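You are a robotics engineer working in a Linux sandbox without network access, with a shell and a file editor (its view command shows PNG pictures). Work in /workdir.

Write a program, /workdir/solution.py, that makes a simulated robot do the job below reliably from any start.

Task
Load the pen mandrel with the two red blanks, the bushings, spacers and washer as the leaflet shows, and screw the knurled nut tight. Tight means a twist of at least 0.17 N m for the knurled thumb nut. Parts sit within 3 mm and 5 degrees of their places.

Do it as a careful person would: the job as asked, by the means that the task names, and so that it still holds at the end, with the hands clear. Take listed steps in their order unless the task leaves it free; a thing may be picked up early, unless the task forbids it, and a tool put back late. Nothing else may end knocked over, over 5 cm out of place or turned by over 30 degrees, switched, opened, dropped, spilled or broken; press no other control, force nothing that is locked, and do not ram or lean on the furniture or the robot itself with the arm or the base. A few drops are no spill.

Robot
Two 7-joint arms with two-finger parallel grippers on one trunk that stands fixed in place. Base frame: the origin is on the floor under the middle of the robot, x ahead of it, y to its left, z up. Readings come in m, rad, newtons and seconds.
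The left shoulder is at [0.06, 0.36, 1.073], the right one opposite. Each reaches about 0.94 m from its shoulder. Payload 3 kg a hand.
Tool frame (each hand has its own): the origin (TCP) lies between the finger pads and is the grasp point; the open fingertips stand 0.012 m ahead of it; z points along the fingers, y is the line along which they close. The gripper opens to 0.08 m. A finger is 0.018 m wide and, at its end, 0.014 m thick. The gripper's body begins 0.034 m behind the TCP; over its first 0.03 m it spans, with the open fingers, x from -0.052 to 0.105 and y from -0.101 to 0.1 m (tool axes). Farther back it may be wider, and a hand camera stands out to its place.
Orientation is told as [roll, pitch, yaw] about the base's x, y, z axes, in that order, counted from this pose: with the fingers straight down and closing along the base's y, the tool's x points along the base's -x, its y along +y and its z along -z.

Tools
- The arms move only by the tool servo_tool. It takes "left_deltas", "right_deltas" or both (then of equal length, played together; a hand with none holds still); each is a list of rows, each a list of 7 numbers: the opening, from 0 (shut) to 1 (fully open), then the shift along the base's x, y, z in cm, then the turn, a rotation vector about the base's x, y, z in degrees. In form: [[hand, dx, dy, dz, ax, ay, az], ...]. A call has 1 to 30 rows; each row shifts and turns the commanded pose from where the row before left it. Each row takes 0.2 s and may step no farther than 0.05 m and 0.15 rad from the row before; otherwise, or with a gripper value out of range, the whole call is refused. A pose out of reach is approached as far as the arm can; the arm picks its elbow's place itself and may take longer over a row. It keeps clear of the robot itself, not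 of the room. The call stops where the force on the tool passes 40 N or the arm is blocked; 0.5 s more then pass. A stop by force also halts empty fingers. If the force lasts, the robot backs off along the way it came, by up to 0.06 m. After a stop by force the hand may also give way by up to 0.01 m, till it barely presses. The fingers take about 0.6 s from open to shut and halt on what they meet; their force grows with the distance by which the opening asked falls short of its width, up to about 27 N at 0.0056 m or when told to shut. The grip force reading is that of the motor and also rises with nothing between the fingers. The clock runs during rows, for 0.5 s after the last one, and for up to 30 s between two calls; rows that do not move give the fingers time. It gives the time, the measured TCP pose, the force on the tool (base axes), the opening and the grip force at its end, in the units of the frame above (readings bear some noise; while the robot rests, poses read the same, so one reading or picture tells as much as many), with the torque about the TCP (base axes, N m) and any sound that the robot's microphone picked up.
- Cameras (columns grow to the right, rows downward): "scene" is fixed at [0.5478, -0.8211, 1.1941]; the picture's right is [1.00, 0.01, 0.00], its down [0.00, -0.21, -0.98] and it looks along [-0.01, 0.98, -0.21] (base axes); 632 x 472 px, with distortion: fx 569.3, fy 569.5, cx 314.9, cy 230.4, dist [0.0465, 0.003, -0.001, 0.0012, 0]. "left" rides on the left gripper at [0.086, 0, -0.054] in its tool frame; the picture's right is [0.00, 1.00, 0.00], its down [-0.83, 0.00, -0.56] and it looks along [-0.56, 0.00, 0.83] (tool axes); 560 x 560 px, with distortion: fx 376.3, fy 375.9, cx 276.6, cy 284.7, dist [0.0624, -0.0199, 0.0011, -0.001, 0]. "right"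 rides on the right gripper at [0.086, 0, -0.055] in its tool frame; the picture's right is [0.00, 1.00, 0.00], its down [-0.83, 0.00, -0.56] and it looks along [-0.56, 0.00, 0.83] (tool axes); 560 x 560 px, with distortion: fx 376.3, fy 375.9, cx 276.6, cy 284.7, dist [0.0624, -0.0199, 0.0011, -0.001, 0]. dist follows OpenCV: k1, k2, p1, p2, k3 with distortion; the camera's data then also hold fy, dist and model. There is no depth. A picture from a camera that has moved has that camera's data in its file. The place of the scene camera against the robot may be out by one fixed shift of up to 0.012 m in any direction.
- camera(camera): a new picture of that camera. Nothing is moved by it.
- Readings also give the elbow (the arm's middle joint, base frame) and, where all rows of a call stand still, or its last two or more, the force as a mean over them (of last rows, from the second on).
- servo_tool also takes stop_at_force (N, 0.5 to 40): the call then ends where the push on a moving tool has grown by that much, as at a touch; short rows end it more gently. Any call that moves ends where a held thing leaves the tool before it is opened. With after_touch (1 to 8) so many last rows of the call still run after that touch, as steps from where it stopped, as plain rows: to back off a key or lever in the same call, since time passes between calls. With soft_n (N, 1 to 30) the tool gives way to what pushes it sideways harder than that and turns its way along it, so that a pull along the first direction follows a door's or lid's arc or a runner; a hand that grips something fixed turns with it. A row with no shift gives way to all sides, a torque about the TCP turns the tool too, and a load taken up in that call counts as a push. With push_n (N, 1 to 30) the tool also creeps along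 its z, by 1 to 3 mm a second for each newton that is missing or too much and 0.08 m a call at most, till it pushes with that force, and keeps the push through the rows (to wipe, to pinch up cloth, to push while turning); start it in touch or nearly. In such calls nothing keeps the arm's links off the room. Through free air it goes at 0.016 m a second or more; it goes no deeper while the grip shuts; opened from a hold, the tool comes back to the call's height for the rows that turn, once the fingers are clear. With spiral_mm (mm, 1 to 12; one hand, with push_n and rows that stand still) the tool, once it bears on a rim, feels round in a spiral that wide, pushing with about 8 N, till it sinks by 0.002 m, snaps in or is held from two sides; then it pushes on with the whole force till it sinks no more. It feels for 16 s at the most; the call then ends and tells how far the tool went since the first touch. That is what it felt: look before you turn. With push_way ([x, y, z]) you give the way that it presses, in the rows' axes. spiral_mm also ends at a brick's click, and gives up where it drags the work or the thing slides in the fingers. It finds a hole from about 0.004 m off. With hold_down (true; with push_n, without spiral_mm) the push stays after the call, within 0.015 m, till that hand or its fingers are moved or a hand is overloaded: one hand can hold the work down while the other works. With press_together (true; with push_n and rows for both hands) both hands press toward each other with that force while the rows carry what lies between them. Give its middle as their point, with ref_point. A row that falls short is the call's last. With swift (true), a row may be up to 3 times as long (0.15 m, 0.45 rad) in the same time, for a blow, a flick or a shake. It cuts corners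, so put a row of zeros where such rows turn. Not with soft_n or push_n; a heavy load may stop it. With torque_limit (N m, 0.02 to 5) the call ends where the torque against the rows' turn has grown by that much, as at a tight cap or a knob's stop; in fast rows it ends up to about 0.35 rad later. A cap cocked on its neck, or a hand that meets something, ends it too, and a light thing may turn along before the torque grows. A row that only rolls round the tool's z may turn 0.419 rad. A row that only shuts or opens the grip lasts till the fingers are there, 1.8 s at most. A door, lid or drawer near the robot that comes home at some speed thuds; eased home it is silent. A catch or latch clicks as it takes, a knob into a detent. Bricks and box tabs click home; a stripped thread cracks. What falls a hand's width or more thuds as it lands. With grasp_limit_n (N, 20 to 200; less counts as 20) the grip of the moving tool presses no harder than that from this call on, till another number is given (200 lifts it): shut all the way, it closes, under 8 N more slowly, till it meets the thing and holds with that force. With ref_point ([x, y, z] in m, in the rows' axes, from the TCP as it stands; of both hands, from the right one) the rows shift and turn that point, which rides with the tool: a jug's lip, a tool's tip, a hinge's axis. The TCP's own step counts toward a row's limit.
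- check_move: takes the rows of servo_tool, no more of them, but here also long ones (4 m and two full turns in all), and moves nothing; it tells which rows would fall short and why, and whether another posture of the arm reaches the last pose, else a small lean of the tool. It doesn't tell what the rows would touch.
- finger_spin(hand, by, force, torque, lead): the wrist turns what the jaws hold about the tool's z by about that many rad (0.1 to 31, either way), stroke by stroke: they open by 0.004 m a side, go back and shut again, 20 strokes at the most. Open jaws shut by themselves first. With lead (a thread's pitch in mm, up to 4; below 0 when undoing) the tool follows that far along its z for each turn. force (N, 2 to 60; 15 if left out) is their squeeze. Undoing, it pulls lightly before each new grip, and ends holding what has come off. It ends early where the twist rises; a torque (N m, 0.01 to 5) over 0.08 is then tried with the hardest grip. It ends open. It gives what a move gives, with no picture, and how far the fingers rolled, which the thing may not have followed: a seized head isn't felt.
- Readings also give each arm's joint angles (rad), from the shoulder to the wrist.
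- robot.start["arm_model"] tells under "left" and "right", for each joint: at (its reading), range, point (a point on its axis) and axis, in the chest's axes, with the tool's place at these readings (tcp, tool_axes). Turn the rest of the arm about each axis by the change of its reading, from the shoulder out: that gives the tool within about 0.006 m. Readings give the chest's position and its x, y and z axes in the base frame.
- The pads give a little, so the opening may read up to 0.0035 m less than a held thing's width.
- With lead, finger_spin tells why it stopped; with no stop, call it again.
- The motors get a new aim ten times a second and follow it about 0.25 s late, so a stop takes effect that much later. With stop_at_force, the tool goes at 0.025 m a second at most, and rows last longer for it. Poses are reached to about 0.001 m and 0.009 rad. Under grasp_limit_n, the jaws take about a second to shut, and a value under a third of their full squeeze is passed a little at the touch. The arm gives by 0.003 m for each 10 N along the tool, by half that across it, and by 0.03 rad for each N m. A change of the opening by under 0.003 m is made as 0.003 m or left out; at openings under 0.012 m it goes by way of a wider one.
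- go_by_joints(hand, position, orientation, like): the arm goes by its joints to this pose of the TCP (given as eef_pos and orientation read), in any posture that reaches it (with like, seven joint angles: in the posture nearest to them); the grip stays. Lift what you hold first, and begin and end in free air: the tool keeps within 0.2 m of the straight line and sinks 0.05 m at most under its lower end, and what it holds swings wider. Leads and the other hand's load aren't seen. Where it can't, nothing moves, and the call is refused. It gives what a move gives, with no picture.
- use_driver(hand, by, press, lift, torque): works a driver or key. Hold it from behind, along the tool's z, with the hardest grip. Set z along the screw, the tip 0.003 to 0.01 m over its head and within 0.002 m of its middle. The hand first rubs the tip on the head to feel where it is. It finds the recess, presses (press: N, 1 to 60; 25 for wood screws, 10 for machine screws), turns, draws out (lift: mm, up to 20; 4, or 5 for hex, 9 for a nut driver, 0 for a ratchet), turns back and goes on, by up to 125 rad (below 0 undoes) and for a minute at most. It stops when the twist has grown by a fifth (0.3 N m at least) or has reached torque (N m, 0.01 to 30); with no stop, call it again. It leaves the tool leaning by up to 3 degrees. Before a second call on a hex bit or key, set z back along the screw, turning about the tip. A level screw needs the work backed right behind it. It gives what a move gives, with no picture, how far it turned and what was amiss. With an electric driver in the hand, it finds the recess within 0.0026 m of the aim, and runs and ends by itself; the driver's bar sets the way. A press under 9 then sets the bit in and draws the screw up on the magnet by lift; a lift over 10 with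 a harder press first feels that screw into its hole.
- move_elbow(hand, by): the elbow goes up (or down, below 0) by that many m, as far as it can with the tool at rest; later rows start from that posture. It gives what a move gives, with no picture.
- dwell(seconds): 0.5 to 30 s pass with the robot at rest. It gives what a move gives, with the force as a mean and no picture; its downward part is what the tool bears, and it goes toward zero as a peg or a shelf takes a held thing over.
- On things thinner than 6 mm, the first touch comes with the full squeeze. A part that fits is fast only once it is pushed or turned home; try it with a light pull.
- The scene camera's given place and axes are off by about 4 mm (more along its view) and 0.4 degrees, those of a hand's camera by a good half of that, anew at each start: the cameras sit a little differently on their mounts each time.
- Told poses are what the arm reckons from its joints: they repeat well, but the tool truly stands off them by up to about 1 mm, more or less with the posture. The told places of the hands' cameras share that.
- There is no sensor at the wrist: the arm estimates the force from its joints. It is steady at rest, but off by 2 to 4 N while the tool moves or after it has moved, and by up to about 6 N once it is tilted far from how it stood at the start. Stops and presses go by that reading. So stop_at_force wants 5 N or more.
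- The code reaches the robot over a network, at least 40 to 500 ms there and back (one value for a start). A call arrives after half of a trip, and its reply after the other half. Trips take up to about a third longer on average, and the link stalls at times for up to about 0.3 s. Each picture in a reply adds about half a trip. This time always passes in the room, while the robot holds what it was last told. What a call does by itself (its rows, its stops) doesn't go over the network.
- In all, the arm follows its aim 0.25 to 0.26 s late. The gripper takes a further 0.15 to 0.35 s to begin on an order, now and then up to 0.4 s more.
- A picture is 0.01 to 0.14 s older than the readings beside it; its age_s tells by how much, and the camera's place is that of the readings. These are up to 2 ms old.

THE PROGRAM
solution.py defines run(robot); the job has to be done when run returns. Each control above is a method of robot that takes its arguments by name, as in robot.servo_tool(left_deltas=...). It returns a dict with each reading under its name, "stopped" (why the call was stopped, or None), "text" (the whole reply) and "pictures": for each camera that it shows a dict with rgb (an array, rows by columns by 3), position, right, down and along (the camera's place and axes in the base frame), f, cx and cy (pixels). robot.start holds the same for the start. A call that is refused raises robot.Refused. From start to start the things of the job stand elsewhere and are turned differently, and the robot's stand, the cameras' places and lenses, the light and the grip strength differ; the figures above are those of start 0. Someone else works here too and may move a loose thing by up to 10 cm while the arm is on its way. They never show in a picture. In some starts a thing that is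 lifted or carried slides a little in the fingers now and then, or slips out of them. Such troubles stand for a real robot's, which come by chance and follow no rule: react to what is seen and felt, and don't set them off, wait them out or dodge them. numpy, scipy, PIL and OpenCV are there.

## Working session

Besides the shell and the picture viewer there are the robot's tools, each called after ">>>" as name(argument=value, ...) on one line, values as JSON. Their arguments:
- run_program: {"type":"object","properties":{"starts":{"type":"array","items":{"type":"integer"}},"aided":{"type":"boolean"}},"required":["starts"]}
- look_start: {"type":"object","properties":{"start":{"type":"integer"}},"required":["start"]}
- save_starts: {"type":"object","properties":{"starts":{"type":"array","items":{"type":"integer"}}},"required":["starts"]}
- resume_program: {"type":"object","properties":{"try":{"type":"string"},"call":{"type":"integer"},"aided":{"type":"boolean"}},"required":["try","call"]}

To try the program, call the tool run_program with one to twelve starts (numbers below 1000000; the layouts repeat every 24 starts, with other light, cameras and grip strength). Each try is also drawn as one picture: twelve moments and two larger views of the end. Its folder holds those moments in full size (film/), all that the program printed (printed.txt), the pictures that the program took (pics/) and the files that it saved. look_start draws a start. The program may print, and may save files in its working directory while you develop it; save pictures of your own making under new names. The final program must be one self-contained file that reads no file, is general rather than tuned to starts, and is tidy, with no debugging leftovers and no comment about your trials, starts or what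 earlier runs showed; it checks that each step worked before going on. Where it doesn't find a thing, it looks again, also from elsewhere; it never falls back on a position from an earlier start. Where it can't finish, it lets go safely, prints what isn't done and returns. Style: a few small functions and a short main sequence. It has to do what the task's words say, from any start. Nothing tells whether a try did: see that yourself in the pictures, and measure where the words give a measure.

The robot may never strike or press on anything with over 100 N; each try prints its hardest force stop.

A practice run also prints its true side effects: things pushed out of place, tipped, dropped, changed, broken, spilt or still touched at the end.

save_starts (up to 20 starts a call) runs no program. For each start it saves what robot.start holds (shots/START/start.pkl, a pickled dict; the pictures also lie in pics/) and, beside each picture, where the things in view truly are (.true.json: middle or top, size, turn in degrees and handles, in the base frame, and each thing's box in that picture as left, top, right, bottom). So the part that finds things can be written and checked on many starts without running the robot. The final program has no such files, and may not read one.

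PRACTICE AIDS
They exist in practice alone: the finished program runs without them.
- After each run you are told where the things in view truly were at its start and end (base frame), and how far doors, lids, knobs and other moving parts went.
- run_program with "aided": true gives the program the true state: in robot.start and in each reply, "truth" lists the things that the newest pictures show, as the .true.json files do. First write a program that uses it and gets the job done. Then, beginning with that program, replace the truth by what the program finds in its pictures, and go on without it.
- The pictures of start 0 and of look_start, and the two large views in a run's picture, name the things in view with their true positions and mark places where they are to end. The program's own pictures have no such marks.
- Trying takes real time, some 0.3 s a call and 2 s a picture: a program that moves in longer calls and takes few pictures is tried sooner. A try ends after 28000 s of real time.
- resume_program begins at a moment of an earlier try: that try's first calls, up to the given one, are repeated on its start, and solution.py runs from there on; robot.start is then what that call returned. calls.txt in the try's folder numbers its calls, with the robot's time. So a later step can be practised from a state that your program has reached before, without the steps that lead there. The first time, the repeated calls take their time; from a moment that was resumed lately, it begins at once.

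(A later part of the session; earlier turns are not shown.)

```bash
cd /workdir && cat dev/p1.py dev/p2.py dev/p3.py
```

```text
"""Load the pen mandrel in the leaflet's order and screw the thumb nut tight."""
import contextlib
import copy
import itertools
from collections import namedtuple
from functools import cached_property

import cv2
import numpy as np
from scipy.spatial.transform import Rotation

Kind = namedtuple("Kind", "name colour width length")
SPACER = Kind("black spacer", "black", 0.013, 0.014)
STEEL = Kind("steel bushing", "grey", 0.012, 0.012)
WASHER = Kind("white washer", "white", 0.017, 0.009)
BRASS = Kind("brass bushing", "brass", 0.014, 0.012)
NUT = Kind("thumb nut", "brass", 0.024, 0.016)
LONG = Kind("long blank", "red", 0.020, 0.052)
SHORT = Kind("short blank", "red", 0.020, 0.038)
ORDER = [SPACER, STEEL, LONG, BRASS, SHORT, STEEL, SPACER, WASHER, NUT]
LYING = np.pi / 2

BENCH = 0.80                     # height of the bench top
COLLAR = BENCH + 0.040           # where the first part comes to rest
TIP = BENCH + 0.215              # top of the shaft
NUT_RUN = 0.006                  # from where the nut meets the thread down to the full stack
PITCH = 1.0                      # of the thread, in mm
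TIGHT, TWIST = 0.19, 0.25        # N m: what counts as tight, with a margin, and what the wrist aims for
BLOCK = (0.070, 0.110, 0.025)    # the mandrel's wooden foot: depth, width, height
LEAFLET = (0.179, 0.420, 0.241)  # the leaflet's leaning face: depth, width, height
WORKPLACE = 0.43                 # the hands stay this near the shaft; farther out stand other things
UP = np.array([0.0, 0.0, 1.0])

OPEN = 0.08                      # the gripper's full opening
FINGERTIP = 0.012                # how far the fingertips stand ahead of the TCP
ARM_LENGTH = 0.713               # from shoulder to wrist, with the elbow not quite straight
AIM_SHORT = 0.0007               # a held part is aimed this far to the camera's side of the shaft
HEADROOM = 0.04                  # extra height for moves by the joints, which do not run straight

CELL = 0.002                     # top-down maps of all that the arms can reach
GRID = np.stack(np.meshgrid(np.arange(0.1, 1.1, CELL), np.arange(-0.65, 0.65, CELL), indexing="ij"), -1)


# ---------------------------------------------------------------- geometry

def turn(axis, angle):
    """Rotation matrices about a base axis, for one angle or an array of them."""
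    angle = np.asarray(angle, float)
    return Rotation.from_euler(axis, angle.reshape(-1, 1)).as_matrix().reshape(angle.shape + (3, 3))


def placed(points, origin, yaw):
    """A model's points, set at each of n origins and yaws."""
    flat = points.reshape(-1, 3) @ turn("z", yaw).transpose(0, 2, 1) + origin[:, None]
    return flat.reshape((len(origin),) + points.shape)


def at_height(xy, z):
    return np.concatenate([xy[..., :2], np.full(xy.shape[:-1] + (1,), z)], -1)


def segments(corners, pieces=1):
    """A chain of corners, cut into short segments (n, 2, 3)."""
    corners = np.asarray(corners, float)
    chains = np.linspace(corners[:-1], corners[1:], pieces + 1, axis=1)
    return np.stack([chains[:, :-1], chains[:, 1:]], 2).reshape(-1, 2, 3)


def lattice(*ranges):
    return np.array(list(itertools.product(*ranges)), float)


def best_of(score, tries):
    scores = np.concatenate([score(tries[i:i + 1000]) for i in range(0, len(tries), 1000)])
    return tries[scores.argmax()], scores.max()


def climb(score, start, steps, halvings=4):
    """Pattern search for the nearest peak of a score that rates many tries at once."""
    pattern = lattice(*[(0, -1, 1) if step else (0,) for step in steps]) * steps
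    for _ in range(60):
        best, value = best_of(score, start + pattern)
        if np.array_equal(best, start):
            pattern, halvings = pattern / 2, halvings - 1
            if halvings < 0:
                break
        start = best
    return best, value


def ramp(value, low, high):
    return np.clip((value - low) / (high - low), 0, 1)


# ---------------------------------------------------------------- pictures

def sample(image, uv):
    """Bilinear samples of an image; NaN outside it."""
    flat = uv.reshape(-1, uv.shape[-2], 2).astype(np.float32)
    values = cv2.remap(image, flat, None, cv2.INTER_LINEAR, borderValue=(np.nan,) * 4)
    return values.reshape(uv.shape[:-1] + image.shape[2:])


class View:
    """An undistorted picture with its camera's pose.

    shift (camera axes) corrects the camera's told place; tint is the bench's log colour in this camera.
    hidden marks the pixels that are of no use: at first those of the open gripper.
    """

    def __init__(self, picture, shift=(0, 0, 0), tint=(0, 0, 0)):
        self.picture, self.tint = picture, np.float32(tint)
        self.lens = np.array([[picture["f"], 0, picture["cx"]],
                              [0, picture.get("fy", picture["f"]), picture["cy"]], [0, 0, 1]])
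        left, _, right = np.linalg.svd(np.array([picture[k] for k in ("right", "down", "along")]).T)
        self.axes = left @ right
        self.position = picture["position"] + self.axes @ shift
        maps = cv2.initUndistortRectifyMap(self.lens, np.array(picture.get("dist", np.zeros(5))), None,
                                           self.lens, picture["rgb"].shape[1::-1], cv2.CV_32FC1)
        self.rgb = cv2.remap(picture["rgb"], *maps, cv2.INTER_CUBIC, borderMode=cv2.BORDER_REPLICATE)
        self.blurred, self.hidden = {}, np.zeros(self.rgb.shape[:2], np.uint8)
        rows, columns = self.hidden.shape
        self.hidden[:12] = 1
        self.hidden[int(0.66 * rows):, np.r_[:int(0.29 * columns), int(0.70 * columns):columns]] = 1

    def project(self, points):
        local = (points - self.position) @ (self.axes @ self.lens.T)
        return local[..., :2] / np.maximum(local[..., 2:], 1e-6)

    def smooth(self, blur):
        if blur not in self.blurred:
            self.blurred[blur] = cv2.GaussianBlur(self.rgb.astype(np.float32) / 255, (0, 0), blur)
        return self.blurred[blur]

    def steps(self, edges, image, pixels):
        """The change of an image across each projected segment."""
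        ends = self.project(edges)
        middle, along = ends.mean(-2), ends[..., 1, :] - ends[..., 0, :]
        across = along[..., ::-1] * (pixels, -pixels) / (np.linalg.norm(along, axis=-1, keepdims=True) + 1e-9)
        return np.nan_to_num(sample(image, middle + across) - sample(image, middle - across))

    def contrast(self, edges, blur):
        return np.sqrt(np.linalg.norm(self.steps(edges, self.smooth(blur), blur), axis=-1))

    def darker_inside(self, edges, blur):
        return np.tanh(6 * self.steps(edges, self.smooth(blur), blur).mean(-1)).mean(-1)

    def against_wood(self, blur):
        """Log red, green and blue, balanced so that the bench would be grey."""
        return (np.log(self.smooth(blur) + 0.02) - self.tint).transpose(2, 0, 1)

    @cached_property
    def woody(self):
        """How much each pixel has the warm hue of wood, from 0 to 1."""
        red, _, blue = self.against_wood(2)
        return ramp(red - blue, -0.19, -0.09)

    @cached_property
    def materials(self):
        """How much each pixel looks like each of the parts' colours, from 0 to 1."""
        r, g, b = self.against_wood(1)
        plain = (np.abs(r - b) < 0.12).astype(np.float32)
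        light = g - (cv2.blur(g * plain, (71, 71)) - 0.0005) / (cv2.blur(plain, (71, 71)) + 0.001)
        red = ramp(r - g - np.maximum(g - b, 0), 0.15, 0.45)
        brass = ramp(g - b, 0.25, 0.5)
        black = ramp(light, -0.65, -0.95) * ramp(r - b, 0.1, -0.05)
        grey = np.maximum(ramp(r - b, -0.08, -0.24), black)
        return dict(red=red, brass=brass, grey=grey, black=black, white=grey * ramp(light, -0.25, 0.0))

    def hide(self, points):
        """Marks the pixels of a convex body, given by many points on it."""
        uv = self.project(points[(points - self.position) @ self.axes[:, 2] > 0.02])
        if len(uv):
            cv2.fillConvexPoly(self.hidden, cv2.convexHull(uv.round().astype(np.int32)), 1)

    def masked(self, image):
        return np.where(self.hidden, np.nan, image).astype(np.float32)

    def sees(self, point):
        return np.isfinite(sample(self.masked(self.woody), self.project(point + ring(0.006, 0, 4)))).all()

    def from_above(self, image, z):
        """One of this view's images laid on the level plane at height z, cell by cell of GRID."""
        plane = np.array([[0, CELL, GRID[0, 0, 0]], [CELL, 0, GRID[0, 0, 1]], [0, 0, z]])
        plane[:, 2] -= self.position
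        flat = cv2.warpPerspective(image, self.lens @ self.axes.T @ plane, GRID.shape[1::-1],
                                   flags=cv2.INTER_LINEAR | cv2.WARP_INVERSE_MAP, borderValue=(np.nan,) * 4)
        flat[GRID @ self.axes[:2, 2] + z * self.axes[2, 2] < self.position @ self.axes[:, 2]] = np.nan
        return flat


def pad_outline(opening):
    """The two dark finger pads' outlines as the hand's camera sees them, in the tool frame."""
    near, far, top, end = 0.00845, -0.00845, -0.00585, 0.00965
    pad = np.concatenate([segments([(near, 0.0005, end), (near, 0.0094, end), (near, 0.0094, top)], 8),
                          segments([(near, 0.008, top), (far, 0.008, top), (far, 0.0005, top)], 8)])
    pad[..., 1] += opening / 2
    return np.concatenate([pad, (pad * (1, -1, 1))[:, ::-1]])


def camera_shift(shots):
    """How far a hand camera sits off its told place, from where it sees its own finger pads."""
    def score(blur):
        return lambda shifts: sum(view.darker_inside(pads - (shifts @ view.axes.T)[:, None, None], blur)
                                  for view, pads in shots) / len(shots)
    across = np.arange(-0.008, 0.0081, 0.001)
    shift, _ = best_of(score(3), lattice(across, across * 1.25, across[::2] * 1.5))
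    shift, _ = climb(score(3), shift, [0.0005] * 3, 1)
    return climb(score(1), shift, [0.0002] * 3)[0]


def wood_tint(views):
    """The log colour of the bench: the warmer of the two kinds of light surface in these views."""
    colours = np.concatenate([view.against_wood(2)[:, ::6, ::6].reshape(3, -1).T for view in views])
    colours = colours[colours[:, 0] > np.percentile(colours[:, 0], 40)]
    warmth = colours[:, 0] - colours[:, 2]
    wood = colours[warmth > np.percentile(warmth, [10, 92]) @ (0.35, 0.65)]
    return np.median(wood - wood.mean(1, keepdims=True), 0)


# ---------------------------------------------------------------- the fixed things

def mean_seen(maps, doubt=0.0):
    """Mean over the views that see each cell; doubt counts as that many views that show nothing."""
    total = count = 0
    for one in maps:
        total, count = total + np.nan_to_num(one), count + np.isfinite(one)
    return (total / np.maximum(count + doubt, 1e-6)).astype(np.float32)


def ring(radius, z, count=24):
    angle = np.linspace(0, 2 * np.pi, count + 1)
    return np.stack([radius * np.cos(angle), radius * np.sin(angle), np.full(count + 1, z)], -1)


def rectangle(depth, width, z):
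    return np.array([(1, 1, 2), (-1, 1, 2), (-1, -1, 2), (1, -1, 2), (1, 1, 2)]) * (depth, width, z) / 2


def outline_score(views, edges, blur):
    """Rates tries (x, y, z, yaw) of a rigid outline by the contrast along it."""
    def score(tries):
        world = placed(edges, tries[:, :3], tries[:, 3])
        return sum(view.contrast(world, blur).mean(-1) for view in views) / len(views)
    return score


def find_shaft(views):
    """Where a thin dark upright line stands in all views, or None."""
    def lines(view):
        light = np.log(view.smooth(1).mean(-1) + 0.02)
        thin = view.masked(ramp(cv2.morphologyEx(light, cv2.MORPH_BLACKHAT, np.ones((17, 17))), 0.04, 0.2))
        levels = [view.from_above(thin, z) for z in np.linspace(COLLAR + 0.02, TIP - 0.005, 14)]
        return np.nansum(levels, 0), np.isfinite(levels).sum(0)
    total, count = np.sum([lines(view) for view in views], 0)
    wood = mean_seen(view.from_above(view.masked(view.woody), COLLAR - 0.012) for view in views)
    score = total / (count + 10) * cv2.blur(wood, (30, 30))
    return GRID.reshape(-1, 2)[score.argmax()] if score.max() > 0.4 else None


def find_leaflet(views, shaft):
    """The middle of the leaflet's lower edge and the heading along which it leans back, or None."""
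    depth, width, height = LEAFLET
    woods = [view.masked(2 * view.woody - 1) for view in views]

    def paper_on_wood(margin):
        slope, along = np.array([depth, 0, height]) / np.hypot(depth, height), np.linspace(-0.2, 0.2, 16)
        face = [slope * up + (0, y, 0) for up in (margin, 0.1) for y in along]
        face += [slope * up + (0, y * (width / 2 - margin), 0) for up in (0.01, 0.02, 0.04, 0.06) for y in (-1, 1)]
        beside = [(-margin, y, 0) for y in along]
        beside += [slope * up + (0, y * (width / 2 + margin), 0) for up in (0, 0.01, 0.02, 0.04) for y in (-1, 1)]

        def wood(points, tries):
            world = placed(np.array(points), tries[:, :3], tries[:, 3])
            return mean_seen(sample(image, view.project(world)) for view, image in zip(views, woods)).mean(-1)
        return lambda tries: wood(beside, tries) - wood(face, tries)

    tries = lattice(np.arange(0.03, 0.2, 0.01), np.arange(-0.3, 0.3, 0.015), [BENCH], np.radians(range(-120, 121, 3)))
    tries[:, :3] = np.einsum("nij,nj->ni", turn("z", tries[:, 3]), tries[:, :3]) + (*shaft, 0)
    pose, fit = best_of(paper_on_wood(0.012), tries)
    for margin in (0.006, 0.002):
        pose, _ = climb(paper_on_wood(margin), pose, (margin, margin, 0, 5 * margin), 1)
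    return pose if fit > 1.2 else None


def find_bench(views, shaft, yaw):
    """Each cell's distance inside the wooden top: the rectangle round the shaft that holds most wood."""
    wood = mean_seen(view.from_above(view.masked(2 * view.woody - 1.2), BENCH) for view in views)
    bins = np.arange(0, 0.5, CELL)

    def edge(outward, band):
        gain = np.cumsum(np.histogram(outward[band], bins, weights=wood[band])[0])
        return bins[gain.argmax()] - outward, gain.max()

    def edges(angle):
        ahead, aside = np.moveaxis((GRID - shaft) @ turn("z", angle)[:2, :2], -1, 0)
        front = edge(-ahead, np.hypot(ahead, aside) < 0.3)
        return [front] + [edge(way * aside, np.abs(ahead + 0.02) < 0.05) for way in (-1, 1)]

    best = max((edges(yaw + off) for off in np.radians(range(-12, 13))), key=lambda sides: sides[0][1])
    return np.min([inside for inside, _ in best], 0)


def fit_tip(views, shaft):
    """The middle of the shaft's chamfered end, from close views, and how well it fits."""
    body = np.concatenate([ring(0.0021, 0), ring(0.0029, -0.0015), ring(0.0029, -0.045)])

    def score(blur):
        edges = [silhouette(body, pose, view, 96) for view in views]

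        def rate(tries):
            outlines = [(view, placed(edge, tries[:, :3], tries[:, 3])) for view, edge in zip(views, edges)]
            return np.mean([0.3 * view.darker_inside(outline, blur) + view.contrast(outline, blur).mean(-1)
                            for view, outline in outlines], 0)
        return rate
    pose, near = np.array([*shaft, TIP, 0]), np.arange(-0.005, 0.0051, 0.001)
    pose, _ = best_of(score(3), pose + lattice(near, near, [0], [0]))
    pose, fit = climb(score(1), pose, (0.0003, 0.0003, 0.0003, 0))
    return at_height(pose, TIP), fit


def fit_block(views, shaft, yaw):
    """The yaw of the mandrel's foot, given roughly."""
    edges = segments(rectangle(*BLOCK), 16)
    tries = lattice(*zip(shaft), [BENCH], yaw + np.radians(range(-90, 90)))
    pose, _ = best_of(outline_score(views, edges, 2), tries)
    return climb(outline_score(views, edges, 1.5), pose, (0.0005, 0.0005, 0.0005, 0.005), 2)[0][3]


# ---------------------------------------------------------------- the loose parts

LIKELY, SURE = 0.55, 0.75  # how well a part's model has to fit the pictures


class Part(namedtuple("Part", "kind pose lean")):
    """pose is the middle's x, y, z and the yaw; lean is 0 upright, LYING on its side, pi upside down."""

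    def rims(self):
        """The edges round the part from its top down, before the yaw."""
        radius, half = self.kind.width / 2, self.kind.length / 2
        if self.kind.colour == "red":
            rims = [rectangle(2 * radius, 2 * radius, z) for z in (half, -half)]
        elif self.kind is NUT:
            rims = [ring(radius, half), ring(radius, half - 0.0105), ring(0.008, -half)]
        else:
            rims = [ring(radius, half), ring(radius, -half)]
        return np.array(rims) @ turn("y", self.lean).T

    @property
    def floor(self):
        return self.pose[2] + self.rims()[..., 2].min()

    @property
    def top(self):
        return 2 * self.pose[2] - self.floor

    @property
    def axis(self):
        return turn("z", self.pose[3]) @ turn("y", self.lean) @ UP

    def is_like(self, other):
        """Whether the two are of one kind and rest in the same way."""
        cosine = self.axis @ other.axis
        return self.kind is other.kind and (cosine if self.kind is NUT else abs(cosine)) > np.cos(0.2)

    def in_world(self, points):
        return placed(points, self.pose[None, :3], self.pose[3:])[0]

    def toward(self, view):
        return (view.position - self.pose[:3]) / np.linalg.norm(view.position - self.pose[:3])

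    def facing(self, view):
        """1 if the camera looks straight at the part's top, -1 if at its foot."""
        return self.toward(view) @ self.axis

    def circle(self, view, radius):
        """A circle on the end that faces the camera."""
        return ring(radius, np.copysign(self.kind.length / 2, self.facing(view))) @ turn("y", self.lean).T

    def outlines(self, view):
        """The edge of what shows in the part's own colour, the silhouette, and the near end's rim and bore."""
        rims, ray = self.rims(), self.toward(view) @ turn("z", self.pose[3])
        face, coloured = rims[0 if self.facing(view) > 0 else -1], np.concatenate(rims)
        if self.kind is STEEL:  # grey only where it mirrors the ceiling rather than the bench
            normals = coloured * (0, 1, 1) / (STEEL.width / 2)
            mirrored = 2 * (normals @ ray) * normals[:, 2] - ray[2]
            coloured = coloured[(mirrored > 0) & (normals @ ray > 0)] if self.lean else face
        return (silhouette(coloured, self.pose, view), silhouette(np.concatenate(rims), self.pose, view),
                np.concatenate([segments(face, 24 // (len(face) - 1)), segments(self.circle(view, 0.0035))]))

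    def hollow(self, view):
        """Whether the bore shows darker than the face all round it, from -1 to 1; 0 if seen edge on."""
        bore, face = (sample(view.smooth(0.7), view.project(self.in_world(self.circle(view, radius)))).mean(-1)
                      for radius in (0.002, 0.0048))
        darker = np.nan_to_num(np.tanh(3 * np.log((face + 0.02) / (bore + 0.02))))
        return np.sort(darker)[:len(darker) // 2].mean() * ramp(abs(self.facing(view)), 0.25, 0.55)


def resting(kind, xy, yaw, lean, floor):
    part = Part(kind, np.array([*xy, 0, yaw]), lean)
    part.pose[2] = floor - part.floor
    return part


def silhouette(corners, pose, view, count=48):
    """The outline of a convex body as this view sees it, in segments of even length."""
    uv = view.project(placed(corners, pose[None, :3], pose[3:])[0]).astype(np.float32)
    order = cv2.convexHull(uv, returnPoints=False).ravel()
    order = np.append(order, order[0])
    run = np.append(0, np.cumsum(np.linalg.norm(np.diff(uv[order], axis=0), axis=1)))
    return segments(np.stack([np.interp(np.linspace(0, run[-1], count + 1), run, c) for c in corners[order].T], -1))


def part_score(part, views, margin):
    """Rates poses near this one: the part's own colour inside its silhouette only, and contrast along its edges."""
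    outlines = [part.outlines(view) for view in views]
    shades = [view.materials[part.kind.colour] for view in views]

    def score(tries):
        total = 0
        for view, shade, edges in zip(views, shades, outlines):
            pixels = max(1.0, margin * view.lens[0, 0] / np.linalg.norm(part.pose[:3] - view.position))
            coloured, edge, detail = (placed(e, tries[:, :3], tries[:, 3]) for e in edges)
            filled = -np.mean([view.steps(coloured, shade, pixels * k).mean(-1) for k in (0.5, 1, 1.5)], 0)
            sharp = view.contrast(edge, 1).mean(-1) + view.contrast(detail, 1).mean(-1)
            total += filled + sharp * (0.3 if margin > 0.001 else 3)
        return total / len(views)
    return score


def agreement(part, view):
    """How well the part fits one view: where it is, and if the view's aim may be off by half a degree."""
    near = np.linspace(-0.009, 0.009, 7) * np.linalg.norm(part.pose[:3] - view.position)
    score = part_score(part, [view], 0.0015)
    poses = np.array([part.pose, best_of(score, part.pose + lattice(near, near, [0], [0]))[0]])
    return (score(poses) + [0.25 * part._replace(pose=pose).hollow(view) for pose in poses]) @ (0.35, 0.65)


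def fit_part(part, views, search=0.006):
    """The part as it stands in these views near its given place, and how well it fits (1 is good)."""
    turns = 0.1 if part.kind.colour == "red" or part.lean == LYING else 0
    near = np.arange(-search, search + 1e-6, 0.002)
    pose, _ = best_of(part_score(part, views, 0.002), part.pose + lattice(near, near, [0], [0]))
    for margin, step in ((0.002, 0.001), (0.0007, 0.0003)):
        part = part._replace(pose=pose)
        pose, _ = climb(part_score(part, views, margin), pose, (step, step, 0, turns * step * 1000), 2)
    part = part._replace(pose=pose)
    return part, np.mean([agreement(part, view) for view in views])


def best_fit(guesses, views, search):
    return max((fit_part(guess, views, search) for guess in guesses), key=lambda fit: fit[1])


def identify(kinds, xy, floor, views):
    """The best fit among these kinds, standing or lying, for what shows at xy."""
    guesses = []
    for kind in kinds:
        standing = range(0, 90, 30) if kind.colour == "red" else [0]
        lying = range(0, 360 if kind is NUT else 180, 30)
        guesses += [resting(kind, xy, yaw, 0, floor) for yaw in np.radians(standing)]
        guesses += [resting(kind, xy, yaw, LYING, floor) for yaw in np.radians(lying)]
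        guesses += [resting(kind, xy, 0, np.pi, floor)] * (kind is NUT)
    return best_fit(guesses, views, 0.004)


def spots(shade, inner, outer, allowed):
    """Cells where a shade fills the inner band of radii and not the outer one, best first."""
    radius = np.hypot(*np.mgrid[-10:11, -10:11]) * CELL
    bands = [((low <= radius) & (radius <= high)).astype(np.float32) for low, high in (inner, outer)]
    score = cv2.filter2D(shade, -1, bands[0] / bands[0].sum() - bands[1] / max(bands[1].sum(), 1))
    while (score * allowed).max() > 0.3:
        xy = GRID.reshape(-1, 2)[(score * allowed).argmax()]
        score[np.linalg.norm(GRID - xy, axis=-1) < 0.012] = 0
        yield xy


def find_parts(views, floor, allowed):
    """All parts that rest at this height within the allowed cells, each with its fit."""
    searches = [((LONG, SHORT), (0, 0.011), (1, 1)), ((NUT,), (0.006, 0.011), (0.016, 0.020)),
                ((BRASS,), (0, 0.006), (0.011, 0.015)), ((WASHER,), (0.003, 0.008), (0.012, 0.016)),
                ((SPACER,), (0, 0.006), (0.011, 0.015)), ((STEEL,), (0, 0.005), (0.009, 0.013))]
    parts, allowed = [], allowed.copy()
    for kinds, inner, outer in searches:
        shade = mean_seen((v.from_above(v.masked(v.materials[kinds[0].colour]), floor + 0.01) for v in views), 0.1)
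        for xy in spots(shade * shade if kinds[0] is LONG else shade, inner, outer, allowed):
            point = np.array([*xy, floor + 0.01])
            near = sorted((v for v in views if v.sees(point)), key=lambda v: np.linalg.norm(v.position - point))
            part, fit = identify(kinds, xy, floor, near[:4]) if near else (None, 0)
            if fit > LIKELY and allowed[np.linalg.norm(GRID - part.pose[:2], axis=-1) < CELL].any():
                parts.append((fit, part))
            if fit > SURE:
                cells = (part.in_world(part.rims())[..., :2].reshape(-1, 2) - GRID[0, 0]) / CELL
                covered = cv2.fillConvexPoly(np.zeros(allowed.shape, np.uint8),
                                             cv2.convexHull(cells[:, ::-1].round().astype(np.int32)), 1)
                allowed &= cv2.dilate(covered, np.ones((5, 5))) == 0
    return parts


def find_perched(views, kind, below):
    """A part of this kind that has come to rest on top of another one. That is rare, so its fit counts for less."""
    on_top = np.linalg.norm(GRID - below.pose[:2], axis=-1) < max(below.kind.width, below.kind.length) / 2
    return [(fit - 0.15, part) for fit, part in find_parts(views, below.top, on_top) if part.kind is kind and fit > 0.7]
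```

```bash
cd /workdir && cat dev/p4.py dev/p5.py
```

```text
# ---------------------------------------------------------------- the arms
# A pose is the TCP's x, y, z, the heading in which the hand's camera looks, and the fingers' tilt toward it.

class Setback(Exception):
    """A step did not work; it may be tried again."""


def tool_axes(heading, tilt):
    return turn("z", heading) @ turn("y", np.pi - tilt)


def raised(pose, by):
    return pose + np.multiply.outer(by, (0, 0, 1, 0, 0))


def clear_height(tilt):
    """The TCP's height at which a hand with this tilt passes over the shaft."""
    return TIP + 0.022 + np.maximum(0.015, 0.106 * np.sin(tilt) - 0.034 * np.cos(tilt))


class Arm:
    # Boxes (low corner, high corner, safety margin) round one half of the hand, and round the forearm.
    HAND = [((-0.022, 0, -0.060), (0.022, 0.102, -0.034), 0.003), ((-0.032, 0, -0.160), (0.032, 0.104, -0.060), 0.003),
            ((-0.052, 0, -0.092), (0.000, 0.018, -0.044), 0.002), ((0.000, 0, -0.110), (0.106, 0.018, -0.034), 0.002),
            ((-0.046, 0, -0.300), (0.046, 0.023, -0.095), 0.003), ((-0.040, 0, -0.300), (0.040, 0.046, -0.095), 0.001)]
    FOREARM = [((-0.052, -0.065, -0.053), (0.052, 0.125, 0.053), 0.008),
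               ((0.000, 0.050, -0.035), (0.300, 0.115, 0.035), 0.008),
               ((0.130, -0.060, -0.060), (0.400, 0.100, 0.060), 0.008)]

    def __init__(self, robot, side):
        self.robot, self.side, self.inward = robot, side, 1 if side == "right" else -1
        self.model = {key: np.array(value) for key, value in robot.start["arm_model"][side].items()}
        self.chest = np.array(robot.start["chest position"])
        self.shoulder = self.chest + self.model["point"][0]
        self.shift, self.tint, self.bias = np.zeros((3, 3))
        self.tip, self.opening = None, OPEN
        self.read(robot.start)
        _, pitch, yaw = robot.start[side + "_orientation"]
        self.attitude = np.array([yaw, -pitch])

    def read(self, reply):
        self.position = np.array(reply[self.side + "_eef_pos"])
        self.axes = Rotation.from_euler("xyz", reply[self.side + "_orientation"]).as_matrix() @ tool_axes(0, 0)
        self.joints = np.array(reply[self.side + "_joint angles"])
        self.width, self.stopped = reply[self.side + "_gripper_width"], reply["stopped"] or ""

    def call(self, control, **arguments):
        try:
            self.read(control(**arguments))
        except self.robot.Refused as why:
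            raise Setback(why) from why

    @property
    def pose(self):
        return np.append(self.position, self.attitude)

    def bearing(self, point):
        return np.arctan2(point[..., 1] - self.shoulder[1], point[..., 0] - self.shoulder[0])

    def headings(self, point, yaw, period):
        """The headings, yaw plus whole periods, that the wrist's range allows at this point."""
        headings = yaw + period * np.arange(-int(14 / period), int(14 / period) + 1)
        twist = np.degrees(headings - self.bearing(point)) * self.inward
        return headings[(-100 < twist) & (twist < 200)]

    def chain(self, joints):
        """For n postures: a point on each joint's axis, these axes, the TCP and the tool's axes."""
        turned, moved, points, pins = np.tile(np.eye(3), (len(joints), 1, 1)), self.chest, [], []
        for point, axis, angles in zip(self.model["point"], self.model["axis"], (joints - self.model["at"]).T):
            points.append(turned @ point + moved)
            pins.append(turned @ axis)
            turned = turned @ Rotation.from_rotvec(np.outer(angles, axis)).as_matrix()
            moved = points[-1] - turned @ point
        tool = turned @ self.model["tcp"] + moved, turned @ self.model["tool_axes"].T
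        return np.stack(points, 1), np.stack(pins, 1), *tool

    def solve(self, poses, swivels=0.0, joints=None):
        """Postures for n poses, near given ones or with the elbow swung out so far, and which of them are valid."""
        if joints is None:
            ahead, roll = self.bearing(poses) * self.inward, (self.bearing(poses) - poses[:, 3]) * self.inward
            joints = np.stack(np.broadcast_arrays(ahead - swivels, 0.5, swivels, 1.8, 0, 1.1, roll), 1)
        axes = tool_axes(poses[:, 3], poses[:, 4])
        for _ in range(20):
            points, pins, tcp, tool = self.chain(joints)
            miss = np.hstack([poses[:, :3] - tcp, 0.3 * Rotation.from_matrix(axes @ tool.swapaxes(1, 2)).as_rotvec()])
            rates = np.concatenate([np.cross(pins, tcp[:, None] - points), 0.3 * pins], 2)
            step = (rates @ np.linalg.solve(rates.swapaxes(1, 2) @ rates + 1e-4 * np.eye(6), miss[..., None]))[..., 0]
            joints = joints + step / np.maximum(1, np.abs(step).max(1, keepdims=True) / 0.25)
        low, high = self.model["range"].T
        inside = ((joints > low + 0.08) & (joints < high - 0.08)).all(1) & (joints[:, 3] > 0.66)
        return joints, inside & (np.abs(miss).max(1) < 0.0005)

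    def within_reach(self, poses):
        """The poses, drawn toward the shoulder as far as the arm's length demands."""
        fingers = tool_axes(poses[..., 3], poses[..., 4])[..., 2]
        poses, outward = poses.copy(), turn("z", self.bearing(poses))[..., 0]
        for _ in range(4):
            hub = poses[..., :3] - 0.207 * fingers - self.shoulder
            span = np.hypot((hub * fingers).sum(-1), np.linalg.norm(np.cross(hub, fingers), axis=-1) - 0.088)
            poses[..., :3] -= outward * np.maximum(span - ARM_LENGTH, 0)[..., None]
        return poses

    def above(self, poses, extra=0.0):
        """The poses, lifted clear of everything on the bench."""
        lift = np.maximum(clear_height(poses[..., 4]) + extra - poses[..., 2], 0)
        return self.within_reach(raised(poses, lift))

    def room(self, joints, opening, obstacles):
        """The least gap, beyond a safety margin, from hand and forearm to the obstacle points; -1 on the bench."""
        points, pins, tcp, tool = (value[0] for value in self.chain(joints[None]))
        jaw = opening / 2
        fingers = [((-0.009, jaw, -0.008), (0.009, jaw + 0.0145, FINGERTIP), 0.001),
                   ((-0.010, jaw, -0.016), (0.010, jaw + 0.0205, -0.008), 0.001),
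                   ((-0.011, jaw, -0.034), (0.011, jaw + 0.0265, -0.016), 0.001)]
        wrist = np.stack([-pins[4], pins[5], np.cross(pins[4], pins[5])], 1) * self.inward
        gaps = []
        for boxes, origin, frame in ((fingers + self.HAND, tcp, tool), (fingers + self.HAND, tcp, tool * (1, -1, 1)),
                                     (self.FOREARM, points[5], wrist)):
            local = (obstacles - origin) @ frame
            for low, high, margin in boxes:
                middle, half = np.add(high, low) / 2, np.subtract(high, low) / 2
                if origin[2] + frame[2] @ middle - np.abs(frame[2]) @ half < BENCH + margin:
                    return -1
                outside = np.maximum(np.abs(local - middle) - half, 0)
                gaps.append(np.sqrt(np.einsum("ij,ij->i", outside, outside).min()) - margin)
        return min(gaps)

    def play(self, steps, **options):
        """Runs rows of shifts (m) and turns (rad); True if nothing stopped them."""
        rows = [[self.opening / OPEN, *(np.repeat([100, 180 / np.pi], 3) * step).tolist()] for step in steps]
        for first in range(0, len(rows), 30):
            self.call(self.robot.servo_tool, **{self.side + "_deltas": rows[first:first + 30]}, **options)
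            if self.stopped:
                return False
        return True

    def try_move(self, *aims, step=0.04, **guard):
        """Straight moves through these poses, as far as the arm reaches; True if nothing hindered them."""
        path = [self.pose]
        for aim in aims:
            change = aim - path[-1]
            count = int(max(np.linalg.norm(change[:3]) / step, np.linalg.norm(change[3:]) / 0.125)) + 1
            path += list(np.linspace(path[-1], aim, count + 1)[1:])
        path = [self.pose, *self.within_reach(np.array(path[1:]))]
        axes = [self.axes] + [tool_axes(*pose[3:]) for pose in path[1:]]
        steps = []
        for shift, before, after in zip(np.diff(path, axis=0)[:, :3], axes, axes[1:]):
            twist = Rotation.from_matrix(after @ before.T).as_rotvec()
            pieces = int(max(np.linalg.norm(shift) / 0.048, np.linalg.norm(twist) / 0.145)) + 1
            steps += [np.append(shift, twist) / pieces] * pieces
        free = self.play(steps + [np.zeros(6)], **guard)
        if np.linalg.norm(axes[-1] - self.axes) > 0.05:
            path = [min(path[::-1], key=lambda pose: np.linalg.norm(tool_axes(*pose[3:]) - self.axes))]
            free = False
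        self.attitude, short = path[-1][3:], path[-1][:3] - self.position
        if free and guard and np.linalg.norm(short) > 0.003:  # held up short of a stop: leave off pressing
            self.play([np.append(-short, np.zeros(3))])
        return free and np.linalg.norm(short) < 0.008

    def move(self, *aims, **how):
        if not self.try_move(*aims, **how):
            raise Setback(f"the {self.side} hand did not get to its aim: {self.stopped or 'out of reach'}")

    def rise(self, extra=0.0):
        """Up and out from among the things on the bench."""
        top = self.above(self.pose, extra)
        if top[2] > self.position[2] + 0.004:
            self.move(raised(self.pose, min(0.1, top[2] - self.position[2])), top, step=0.025)

    def go(self, pose, joints=None):
        """Over the top of everything to a high pose, where the arm then takes the posture planned for it."""
        self.rise(HEADROOM + max(0, clear_height(pose[4]) - clear_height(self.attitude[1])))
        self.try_move(pose)
        joints = self.solve(pose[None])[0][0] if joints is None else joints
        orientation = Rotation.from_matrix(tool_axes(*pose[3:]) @ tool_axes(0, 0).T).as_euler("xyz")
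        stages = int(np.abs(joints - self.joints).max() / 0.7 + 0.9)
        for like in np.linspace(self.joints, joints, stages + 1)[1:]:
            if not self.stopped:
                self.call(self.robot.go_by_joints, hand=self.side, position=pose[:3].tolist(),
                          orientation=orientation.tolist(), like=like.tolist())
                self.attitude = pose[3:]
        if self.stopped:
            raise Setback(f"the {self.side} arm was stopped: {self.stopped}")

    def park(self):
        home = np.array([0.36, -0.62 * self.inward, 1.16, 0, 0])
        if np.linalg.norm(self.pose - home) > 0.02:
            self.go(home)

    def set_opening(self, opening):
        self.opening = opening
        self.play([np.zeros(6)] * 2)

    def screw(self, angle, twist):
        """Turns the nut between the upright fingers by this angle at most; True if it stalled at this twist."""
        roll = self.joints[6]
        self.call(self.robot.finger_spin, hand=self.side, by=angle, force=60, lead=PITCH, torque=twist)
        self.attitude = self.attitude + ((roll - self.joints[6]) * self.inward, 0)
        return "torque asked for" in self.stopped

    def holds(self):
        return self.opening == 0 and self.width > 0.006

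    def look(self):
        return View(self.robot.camera(camera=self.side)["pictures"][self.side], self.shift, self.tint)

    def look_from(self, pose):
        self.move(pose)
        return self.look()


# ---------------------------------------------------------------- what stands where

class Scene:
    """The fixed things, the loose parts and what is on the shaft so far."""

    def __init__(self, arms):
        self.arms, self.parts, self.loaded, self.surveys = arms, [], [], 0
        self.shaft = self.leaflet = self.yaw = self.inside = None
        self.lookouts, self.failed_grips = {}, []
        self.watcher = self.stack_views = None

    def stack_top(self):
        return COLLAR + sum(kind.length for kind in self.loaded)

    def call_up(self, arm, pose, opening, joints=None):
        """Parks the other arm and brings this hand high over a pose."""
        for other in self.arms:
            if other is not arm:
                other.park()
        arm.go(arm.above(pose, HEADROOM), joints)
        if arm.opening != opening:
            arm.set_opening(opening)

    def survey(self):
        """Pictures of the whole work place from both hands, each time from slightly other places."""
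        nudge = 0.03 * np.array([np.sin(2 * self.surveys), np.sin(4.5 * self.surveys), 0, 0, 0])
        views = []
        for arm in self.arms:
            poses = [nudge + (x, -y * arm.inward, 1.15, 0, -0.26)
                     for x, y in ((0.45, 0.1), (0.67, 0.1), (0.67, 0.3), (0.43, 0.33))]
            self.call_up(arm, poses[0], OPEN)
            shots = [(arm.look_from(arm.within_reach(pose)), pad_outline(arm.width) @ arm.axes.T + arm.position)
                     for pose in poses]
            if not self.surveys:
                arm.shift, arm.tint = camera_shift(shots), wood_tint([view for view, _ in shots])
            views += [View(view.picture, arm.shift, arm.tint) for view, _ in shots]
        self.surveys += 1
        return views

    def explore(self):
        views = []
        for _ in range(3):
            views += self.survey()
            self.shaft = find_shaft(views)
            self.leaflet = None if self.shaft is None else find_leaflet(views, self.shaft)
            if self.leaflet is not None and any([self.measure_mandrel(arm) for arm in self.arms[::-1]]):
                self.inside = find_bench(views, self.shaft, self.yaw)
                return self.list_parts(views)
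        raise Setback("the mandrel and its leaflet were not found within reach")

    def measure_mandrel(self, arm):
        """Each arm that reaches the shaft finds its tip for itself, which cancels that arm's own errors."""
        for tilt, swing in ((0, 0.9), (0.2, 0.7), (0.35, 0.55), (0.45, 0.45)):
            headings = arm.bearing(self.shaft) + np.linspace(-swing, swing, 4)
            poses = lattice(*zip(self.shaft), [TIP + 0.007], headings, [tilt])
            if arm.solve(raised(poses, 0.015))[1].all():
                break
        else:
            return False
        self.call_up(arm, poses[0], OPEN)
        views = [arm.look_from(pose) for pose in poses]
        tip, fit = fit_tip(views, self.shaft)
        if fit > 0.3:
            arm.tip, self.lookouts[arm] = tip, poses[1:3]
            if self.watcher is None or not tilt:
                self.watcher, self.stack_views = arm, views[1:3]
                self.shaft, self.yaw = tip[:2], fit_block(views, tip[:2], self.leaflet[3])
        return fit > 0.3

    def look_at_stack(self):
        """Two views down along the shaft, always from the same poses."""
        poses = self.lookouts[self.watcher]
        self.call_up(self.watcher, poses[0], OPEN)
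        self.stack_views = [self.watcher.look_from(pose) for pose in poses]
        return self.stack_views

    def from_block(self, xy):
        """The level distance to the mandrel's foot; below zero on it."""
        return (np.abs((xy - self.shaft) @ turn("z", self.yaw)[:2, :2]) - np.array(BLOCK[:2]) / 2).max(-1)

    def from_leaflet(self, xy):
        back, aside = np.moveaxis((xy - self.leaflet[:2]) @ turn("z", self.leaflet[3])[:2, :2], -1, 0)
        return np.maximum(-back, np.minimum(np.abs(aside) - LEAFLET[1] / 2 - 0.005, 0.25 - back))

    def leaflet_points(self):
        face = lattice(np.linspace(0, 1, 30), np.linspace(-0.5, 0.5, 42))[:, [0, 1, 0]] * LEAFLET
        sole = lattice(np.linspace(0, 0.225, 30), (-LEAFLET[1] / 2, LEAFLET[1] / 2), [0.002])
        return np.concatenate([face, sole]) @ turn("z", self.leaflet[3]).T + self.leaflet[:3]

    def block_points(self):
        block = lattice(np.linspace(-0.5, 0.5, 12), np.linspace(-0.5, 0.5, 18), (0.5, 1)) * BLOCK
        return block @ turn("z", self.yaw).T + (*self.shaft, BENCH)

    def stack_points(self):
        rings = [ring(0.003, z, 6) for z in np.linspace(COLLAR, TIP, 25)]
        rings += [segments(rectangle(0.022, 0.022, z), 2)[:, 0] for z in np.linspace(COLLAR, self.stack_top(), 16)]
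        return np.concatenate(rings) @ turn("z", self.yaw).T + (*self.shaft, 0)

    def list_parts(self, views):
        """Finds the parts that are still to be loaded: on the mandrel's foot, on the bench, or on one another."""
        out = np.linalg.norm(GRID - self.shaft, axis=-1)
        on_block, on_bench = self.from_block(GRID) < 0, (self.inside > 0.003) & (self.from_leaflet(GRID) > 0.001)
        for view, points in itertools.product(views, (self.leaflet_points(), self.stack_points())):
            view.hide(points)
        found = find_parts(views, BENCH + BLOCK[2], on_block & (out > 0.016))
        for view in views:
            view.hide(self.block_points())
        found += find_parts(views, BENCH, on_bench & ~on_block & (out < WORKPLACE))
        wanted = ORDER[len(self.loaded):]
        if sum(fit > SURE and part.kind is wanted[0] for fit, part in found) < wanted.count(wanted[0]):
            others = [part for _, part in found if part.kind is not wanted[0]]
            found += [pair for part in others for pair in find_perched(views, wanted[0], part)]
        self.parts = []
        for _, part in sorted(found, key=lambda pair: 0.2 * self.failures_at(pair[1]) - pair[0]):
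            if part.kind in wanted and all(np.linalg.norm((part.pose - one.pose)[:3]) > 0.007 for one in self.parts):
                wanted.remove(part.kind)
                self.parts.append(part)

    def failures_at(self, part):
        return sum(np.linalg.norm(grip.pose[:2] - part.pose[:2]) < 0.015 for grip in self.failed_grips)

    def forget(self, part):
        self.parts = [other for other in self.parts if other is not part]

    def obstacles(self, spared=None):
        """Points on everything that a hand could meet, but for the spared part."""
        points = [self.leaflet_points(), self.block_points(), self.stack_points()]
        for part in self.parts:
            if part is not spared:
                points.append(part.in_world(np.linspace(part.rims()[0], part.rims()[-1], 4)).reshape(-1, 3))
        return np.concatenate(points)

    def in_sight(self, part, view):
        offsets = self.obstacles(part) - part.pose[:3]
        between = offsets[offsets @ part.toward(view) > 0.005]
        return (np.linalg.norm(np.cross(between, part.toward(view)), axis=1) > 0.005).all()


# ---------------------------------------------------------------- planning

Way = namedtuple("Way", "arm pose joints opening merit")  # joints: the posture in which to begin, high over the pose
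AMPLE = 0.012  # more room than this is worth no more effort
SLACK = 0.009  # how much wider than a part the jaws open
TILTS = {0: np.radians([0, 10, -10, 20, -20, -30, -40]), LYING: np.radians([-40, -30, -48, -20, -10, 0]), np.pi: []}


def best_way(arm, poses, efforts, opening, obstacles):
    """The pose and elbow with the most room on the way down, less 1 mm for each unit of effort; or None."""
    swivels = np.repeat([0.0, 0.7, -0.7, 1.3], len(poses))
    poses, efforts = np.tile(poses, (4, 1)), 0.001 * (np.tile(efforts, 4) + 2 * np.abs(swivels))
    joints, valid = arm.solve(poses, swivels)
    if not valid.any():
        return None
    poses, efforts, postures, valid = poses[valid], efforts[valid], [joints[valid]], True
    for share in (0.08, 0.22, 0.42, 0.65, 1):
        waypoints = arm.within_reach(raised(poses, share * (arm.above(poses, HEADROOM) - poses)[:, 2]))
        joints, reached = arm.solve(waypoints, joints=postures[-1])
        postures, valid = postures + [joints], valid & reached
    best = None
    for i in sorted(np.flatnonzero(valid), key=lambda i: efforts[i]):
        room, least = AMPLE, best.merit + efforts[i] if best else 0
        for joints in postures[:-1]:
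            room = min(room, arm.room(joints[i], opening, obstacles)) if room > least else room
        if room > least:
            best = Way(arm, poses[i], postures[-1][i], opening, room - efforts[i])
    return best


def roomiest(ways):
    return max(filter(None, ways), key=lambda way: way.merit, default=None)


def grip_pose(part, heading, tilt, offset=(0, 0)):
    """Where the TCP goes to hold a resting part: well down on it, but with the fingertips clear of the ground."""
    lowest = part.floor + 0.0016 + FINGERTIP * np.cos(tilt) + 0.009 * abs(np.sin(tilt))
    x, y, _ = part.pose[:3] + turn("z", heading) @ (*offset, 0)
    return np.array([x, y, max(lowest, part.top - 0.014), heading, tilt])


def way_to_part(scene, arm, part, tilt, period=None, offset=(0, 0), askew=0.0):
    """The best grip with this tilt, or None. Grips like those that have failed here count as much effort.

    Where room is short, offset (ahead, aside) moves the hand off the part's middle and askew turns it off its axis.
    """
    period = period or (np.pi if part.lean == LYING else np.pi / 2 if part.kind.colour == "red" else np.radians(10))
    headings = arm.headings(part.pose, part.pose[3] + askew, period)
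    span = part.kind.width * abs(np.cos(askew)) + part.kind.length * abs(np.sin(askew)) + 2 * abs(offset[1])
    if not len(headings) or span + SLACK > OPEN:
        return None
    poses = np.array([grip_pose(part, heading, tilt, offset) for heading in headings])
    efforts = np.abs(headings - arm.bearing(part.pose)) + 4 * np.linalg.norm(arm.position - part.pose[:3])
    efforts += 30 * max(0, part.pose[1] * arm.inward - 0.15)
    efforts += sum(8 * np.exp(-np.linalg.norm((poses - way.pose) * (60, 60, 0, 1, 1), axis=1))
                   for way in scene.failed_grips if way.arm is arm)
    return best_way(arm, poses, efforts, span + SLACK, scene.obstacles(part))


def way_to_shaft(scene, arm, height, tilt, roll, yaw=0.0, period=np.pi / 12):
    """The best pose with the shaft between the fingers, headed near roll from the arm's own direction; or None."""
    poses = lattice(*zip(arm.tip[:2]), [height], arm.headings(arm.tip, yaw, period), [tilt])
    efforts = 2 * np.abs(poses[:, 3] - arm.bearing(arm.tip) - roll) + 4 * np.linalg.norm(arm.position - arm.tip)
    return best_way(arm, poses, efforts, 0.045, scene.obstacles())


def plan_loading(scene, parts):
    """A part, a grip on it and the way to stand it upright over the shaft in that same grip; or None."""
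    plan, merit = None, -np.inf
    for part in parts:
        period = 2 * np.pi if part.lean and part.kind is NUT else None
        faces = (scene.yaw, np.pi / 2) if part.kind.colour == "red" else ()
        for (rank, tilt), arm in itertools.product(enumerate(TILTS[part.lean]), scene.lookouts):
            needed = merit + 0.002 * rank
            grip = needed < AMPLE - 0.001 and way_to_part(scene, arm, part, tilt, period)
            if grip and grip.merit > needed:
                roll = 0 if part.lean else grip.pose[3] - arm.bearing(grip.pose)
                goal = way_to_shaft(scene, arm, TIP + part.kind.length, tilt + part.lean, roll, *faces)
                if goal:
                    plan, merit = (part, grip, goal, None), grip.merit - 0.002 * rank
    return plan


def free_places(scene, near):
    """Open places on the bench round the mandrel, best first."""
    cells, inside = GRID[::16, ::16].reshape(-1, 2), scene.inside[::16, ::16].ravel()
    gaps = [inside - 0.02, scene.from_block(cells), scene.from_leaflet(cells)]
    gaps += [np.linalg.norm(cells - part.pose[:2], axis=1) - part.kind.length / 2 for part in scene.parts]
    gap = np.min(gaps, 0)
    merit = np.minimum(gap, 0.06) - 0.08 * np.linalg.norm(cells - near, axis=1)
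    return [cells[i] for i in np.argsort(-merit) if gap[i] > 0.022 and np.linalg.norm(cells[i] - scene.shaft) < 0.33]


def way_to_bench(scene, part, grip):
    """A way to set the part down where it can be loaded from, and how it will rest there; or None.

    An upside-down nut is set down on its side.
    """
    scene, arm, tumbles = copy.copy(scene), grip.arm, part.lean == np.pi
    scene.forget(part)
    for xy, swing in itertools.product(free_places(scene, part.pose[:2])[:20], range(4 if part.lean else 1)):
        headings = arm.headings(xy, grip.pose[3] + swing * np.pi / 4, np.pi if part.lean else np.pi / 6)
        there = resting(part.kind, xy, 0, min(part.lean, LYING), BENCH)
        poses = np.array([grip_pose(there, heading, -0.86 if tumbles else grip.pose[4]) for heading in headings])
        goal = best_way(arm, poses, np.abs(headings - grip.pose[3]), grip.opening, scene.obstacles())
        if goal:
            there.pose[3] = goal.pose[3] + (np.pi if tumbles else part.pose[3] - grip.pose[3])
            plan = plan_loading(scene, [there])
            if plan and plan[1].merit > 0:
                return goal, there
    return None


def plan_shift(scene, parts):
    """For parts that can't be loaded from where they are: one of them, a grip, a way to set it down, its new rest."""
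    for aside, ahead, part in itertools.product((0, 0.024, -0.024), (0, -0.005, 0.005, -0.009, 0.009), parts):
        angles = np.radians([0, 90, 22, -22, 68, -68, 45, -45] if part.lean == LYING else [0])
        tilts = np.radians([22, 12, 0] if part.lean == np.pi else [0, -10, 10, -25, 20, -40])
        for askew, tilt, arm in itertools.product(angles, tilts, scene.arms):
            grip = way_to_part(scene, arm, part, tilt, None, (ahead, aside), askew)
            landing = grip and way_to_bench(scene, part, grip)
            if landing:
                return part, grip, *landing
    raise Setback(f"no hand has room to take the {parts[0].kind.name}")
```

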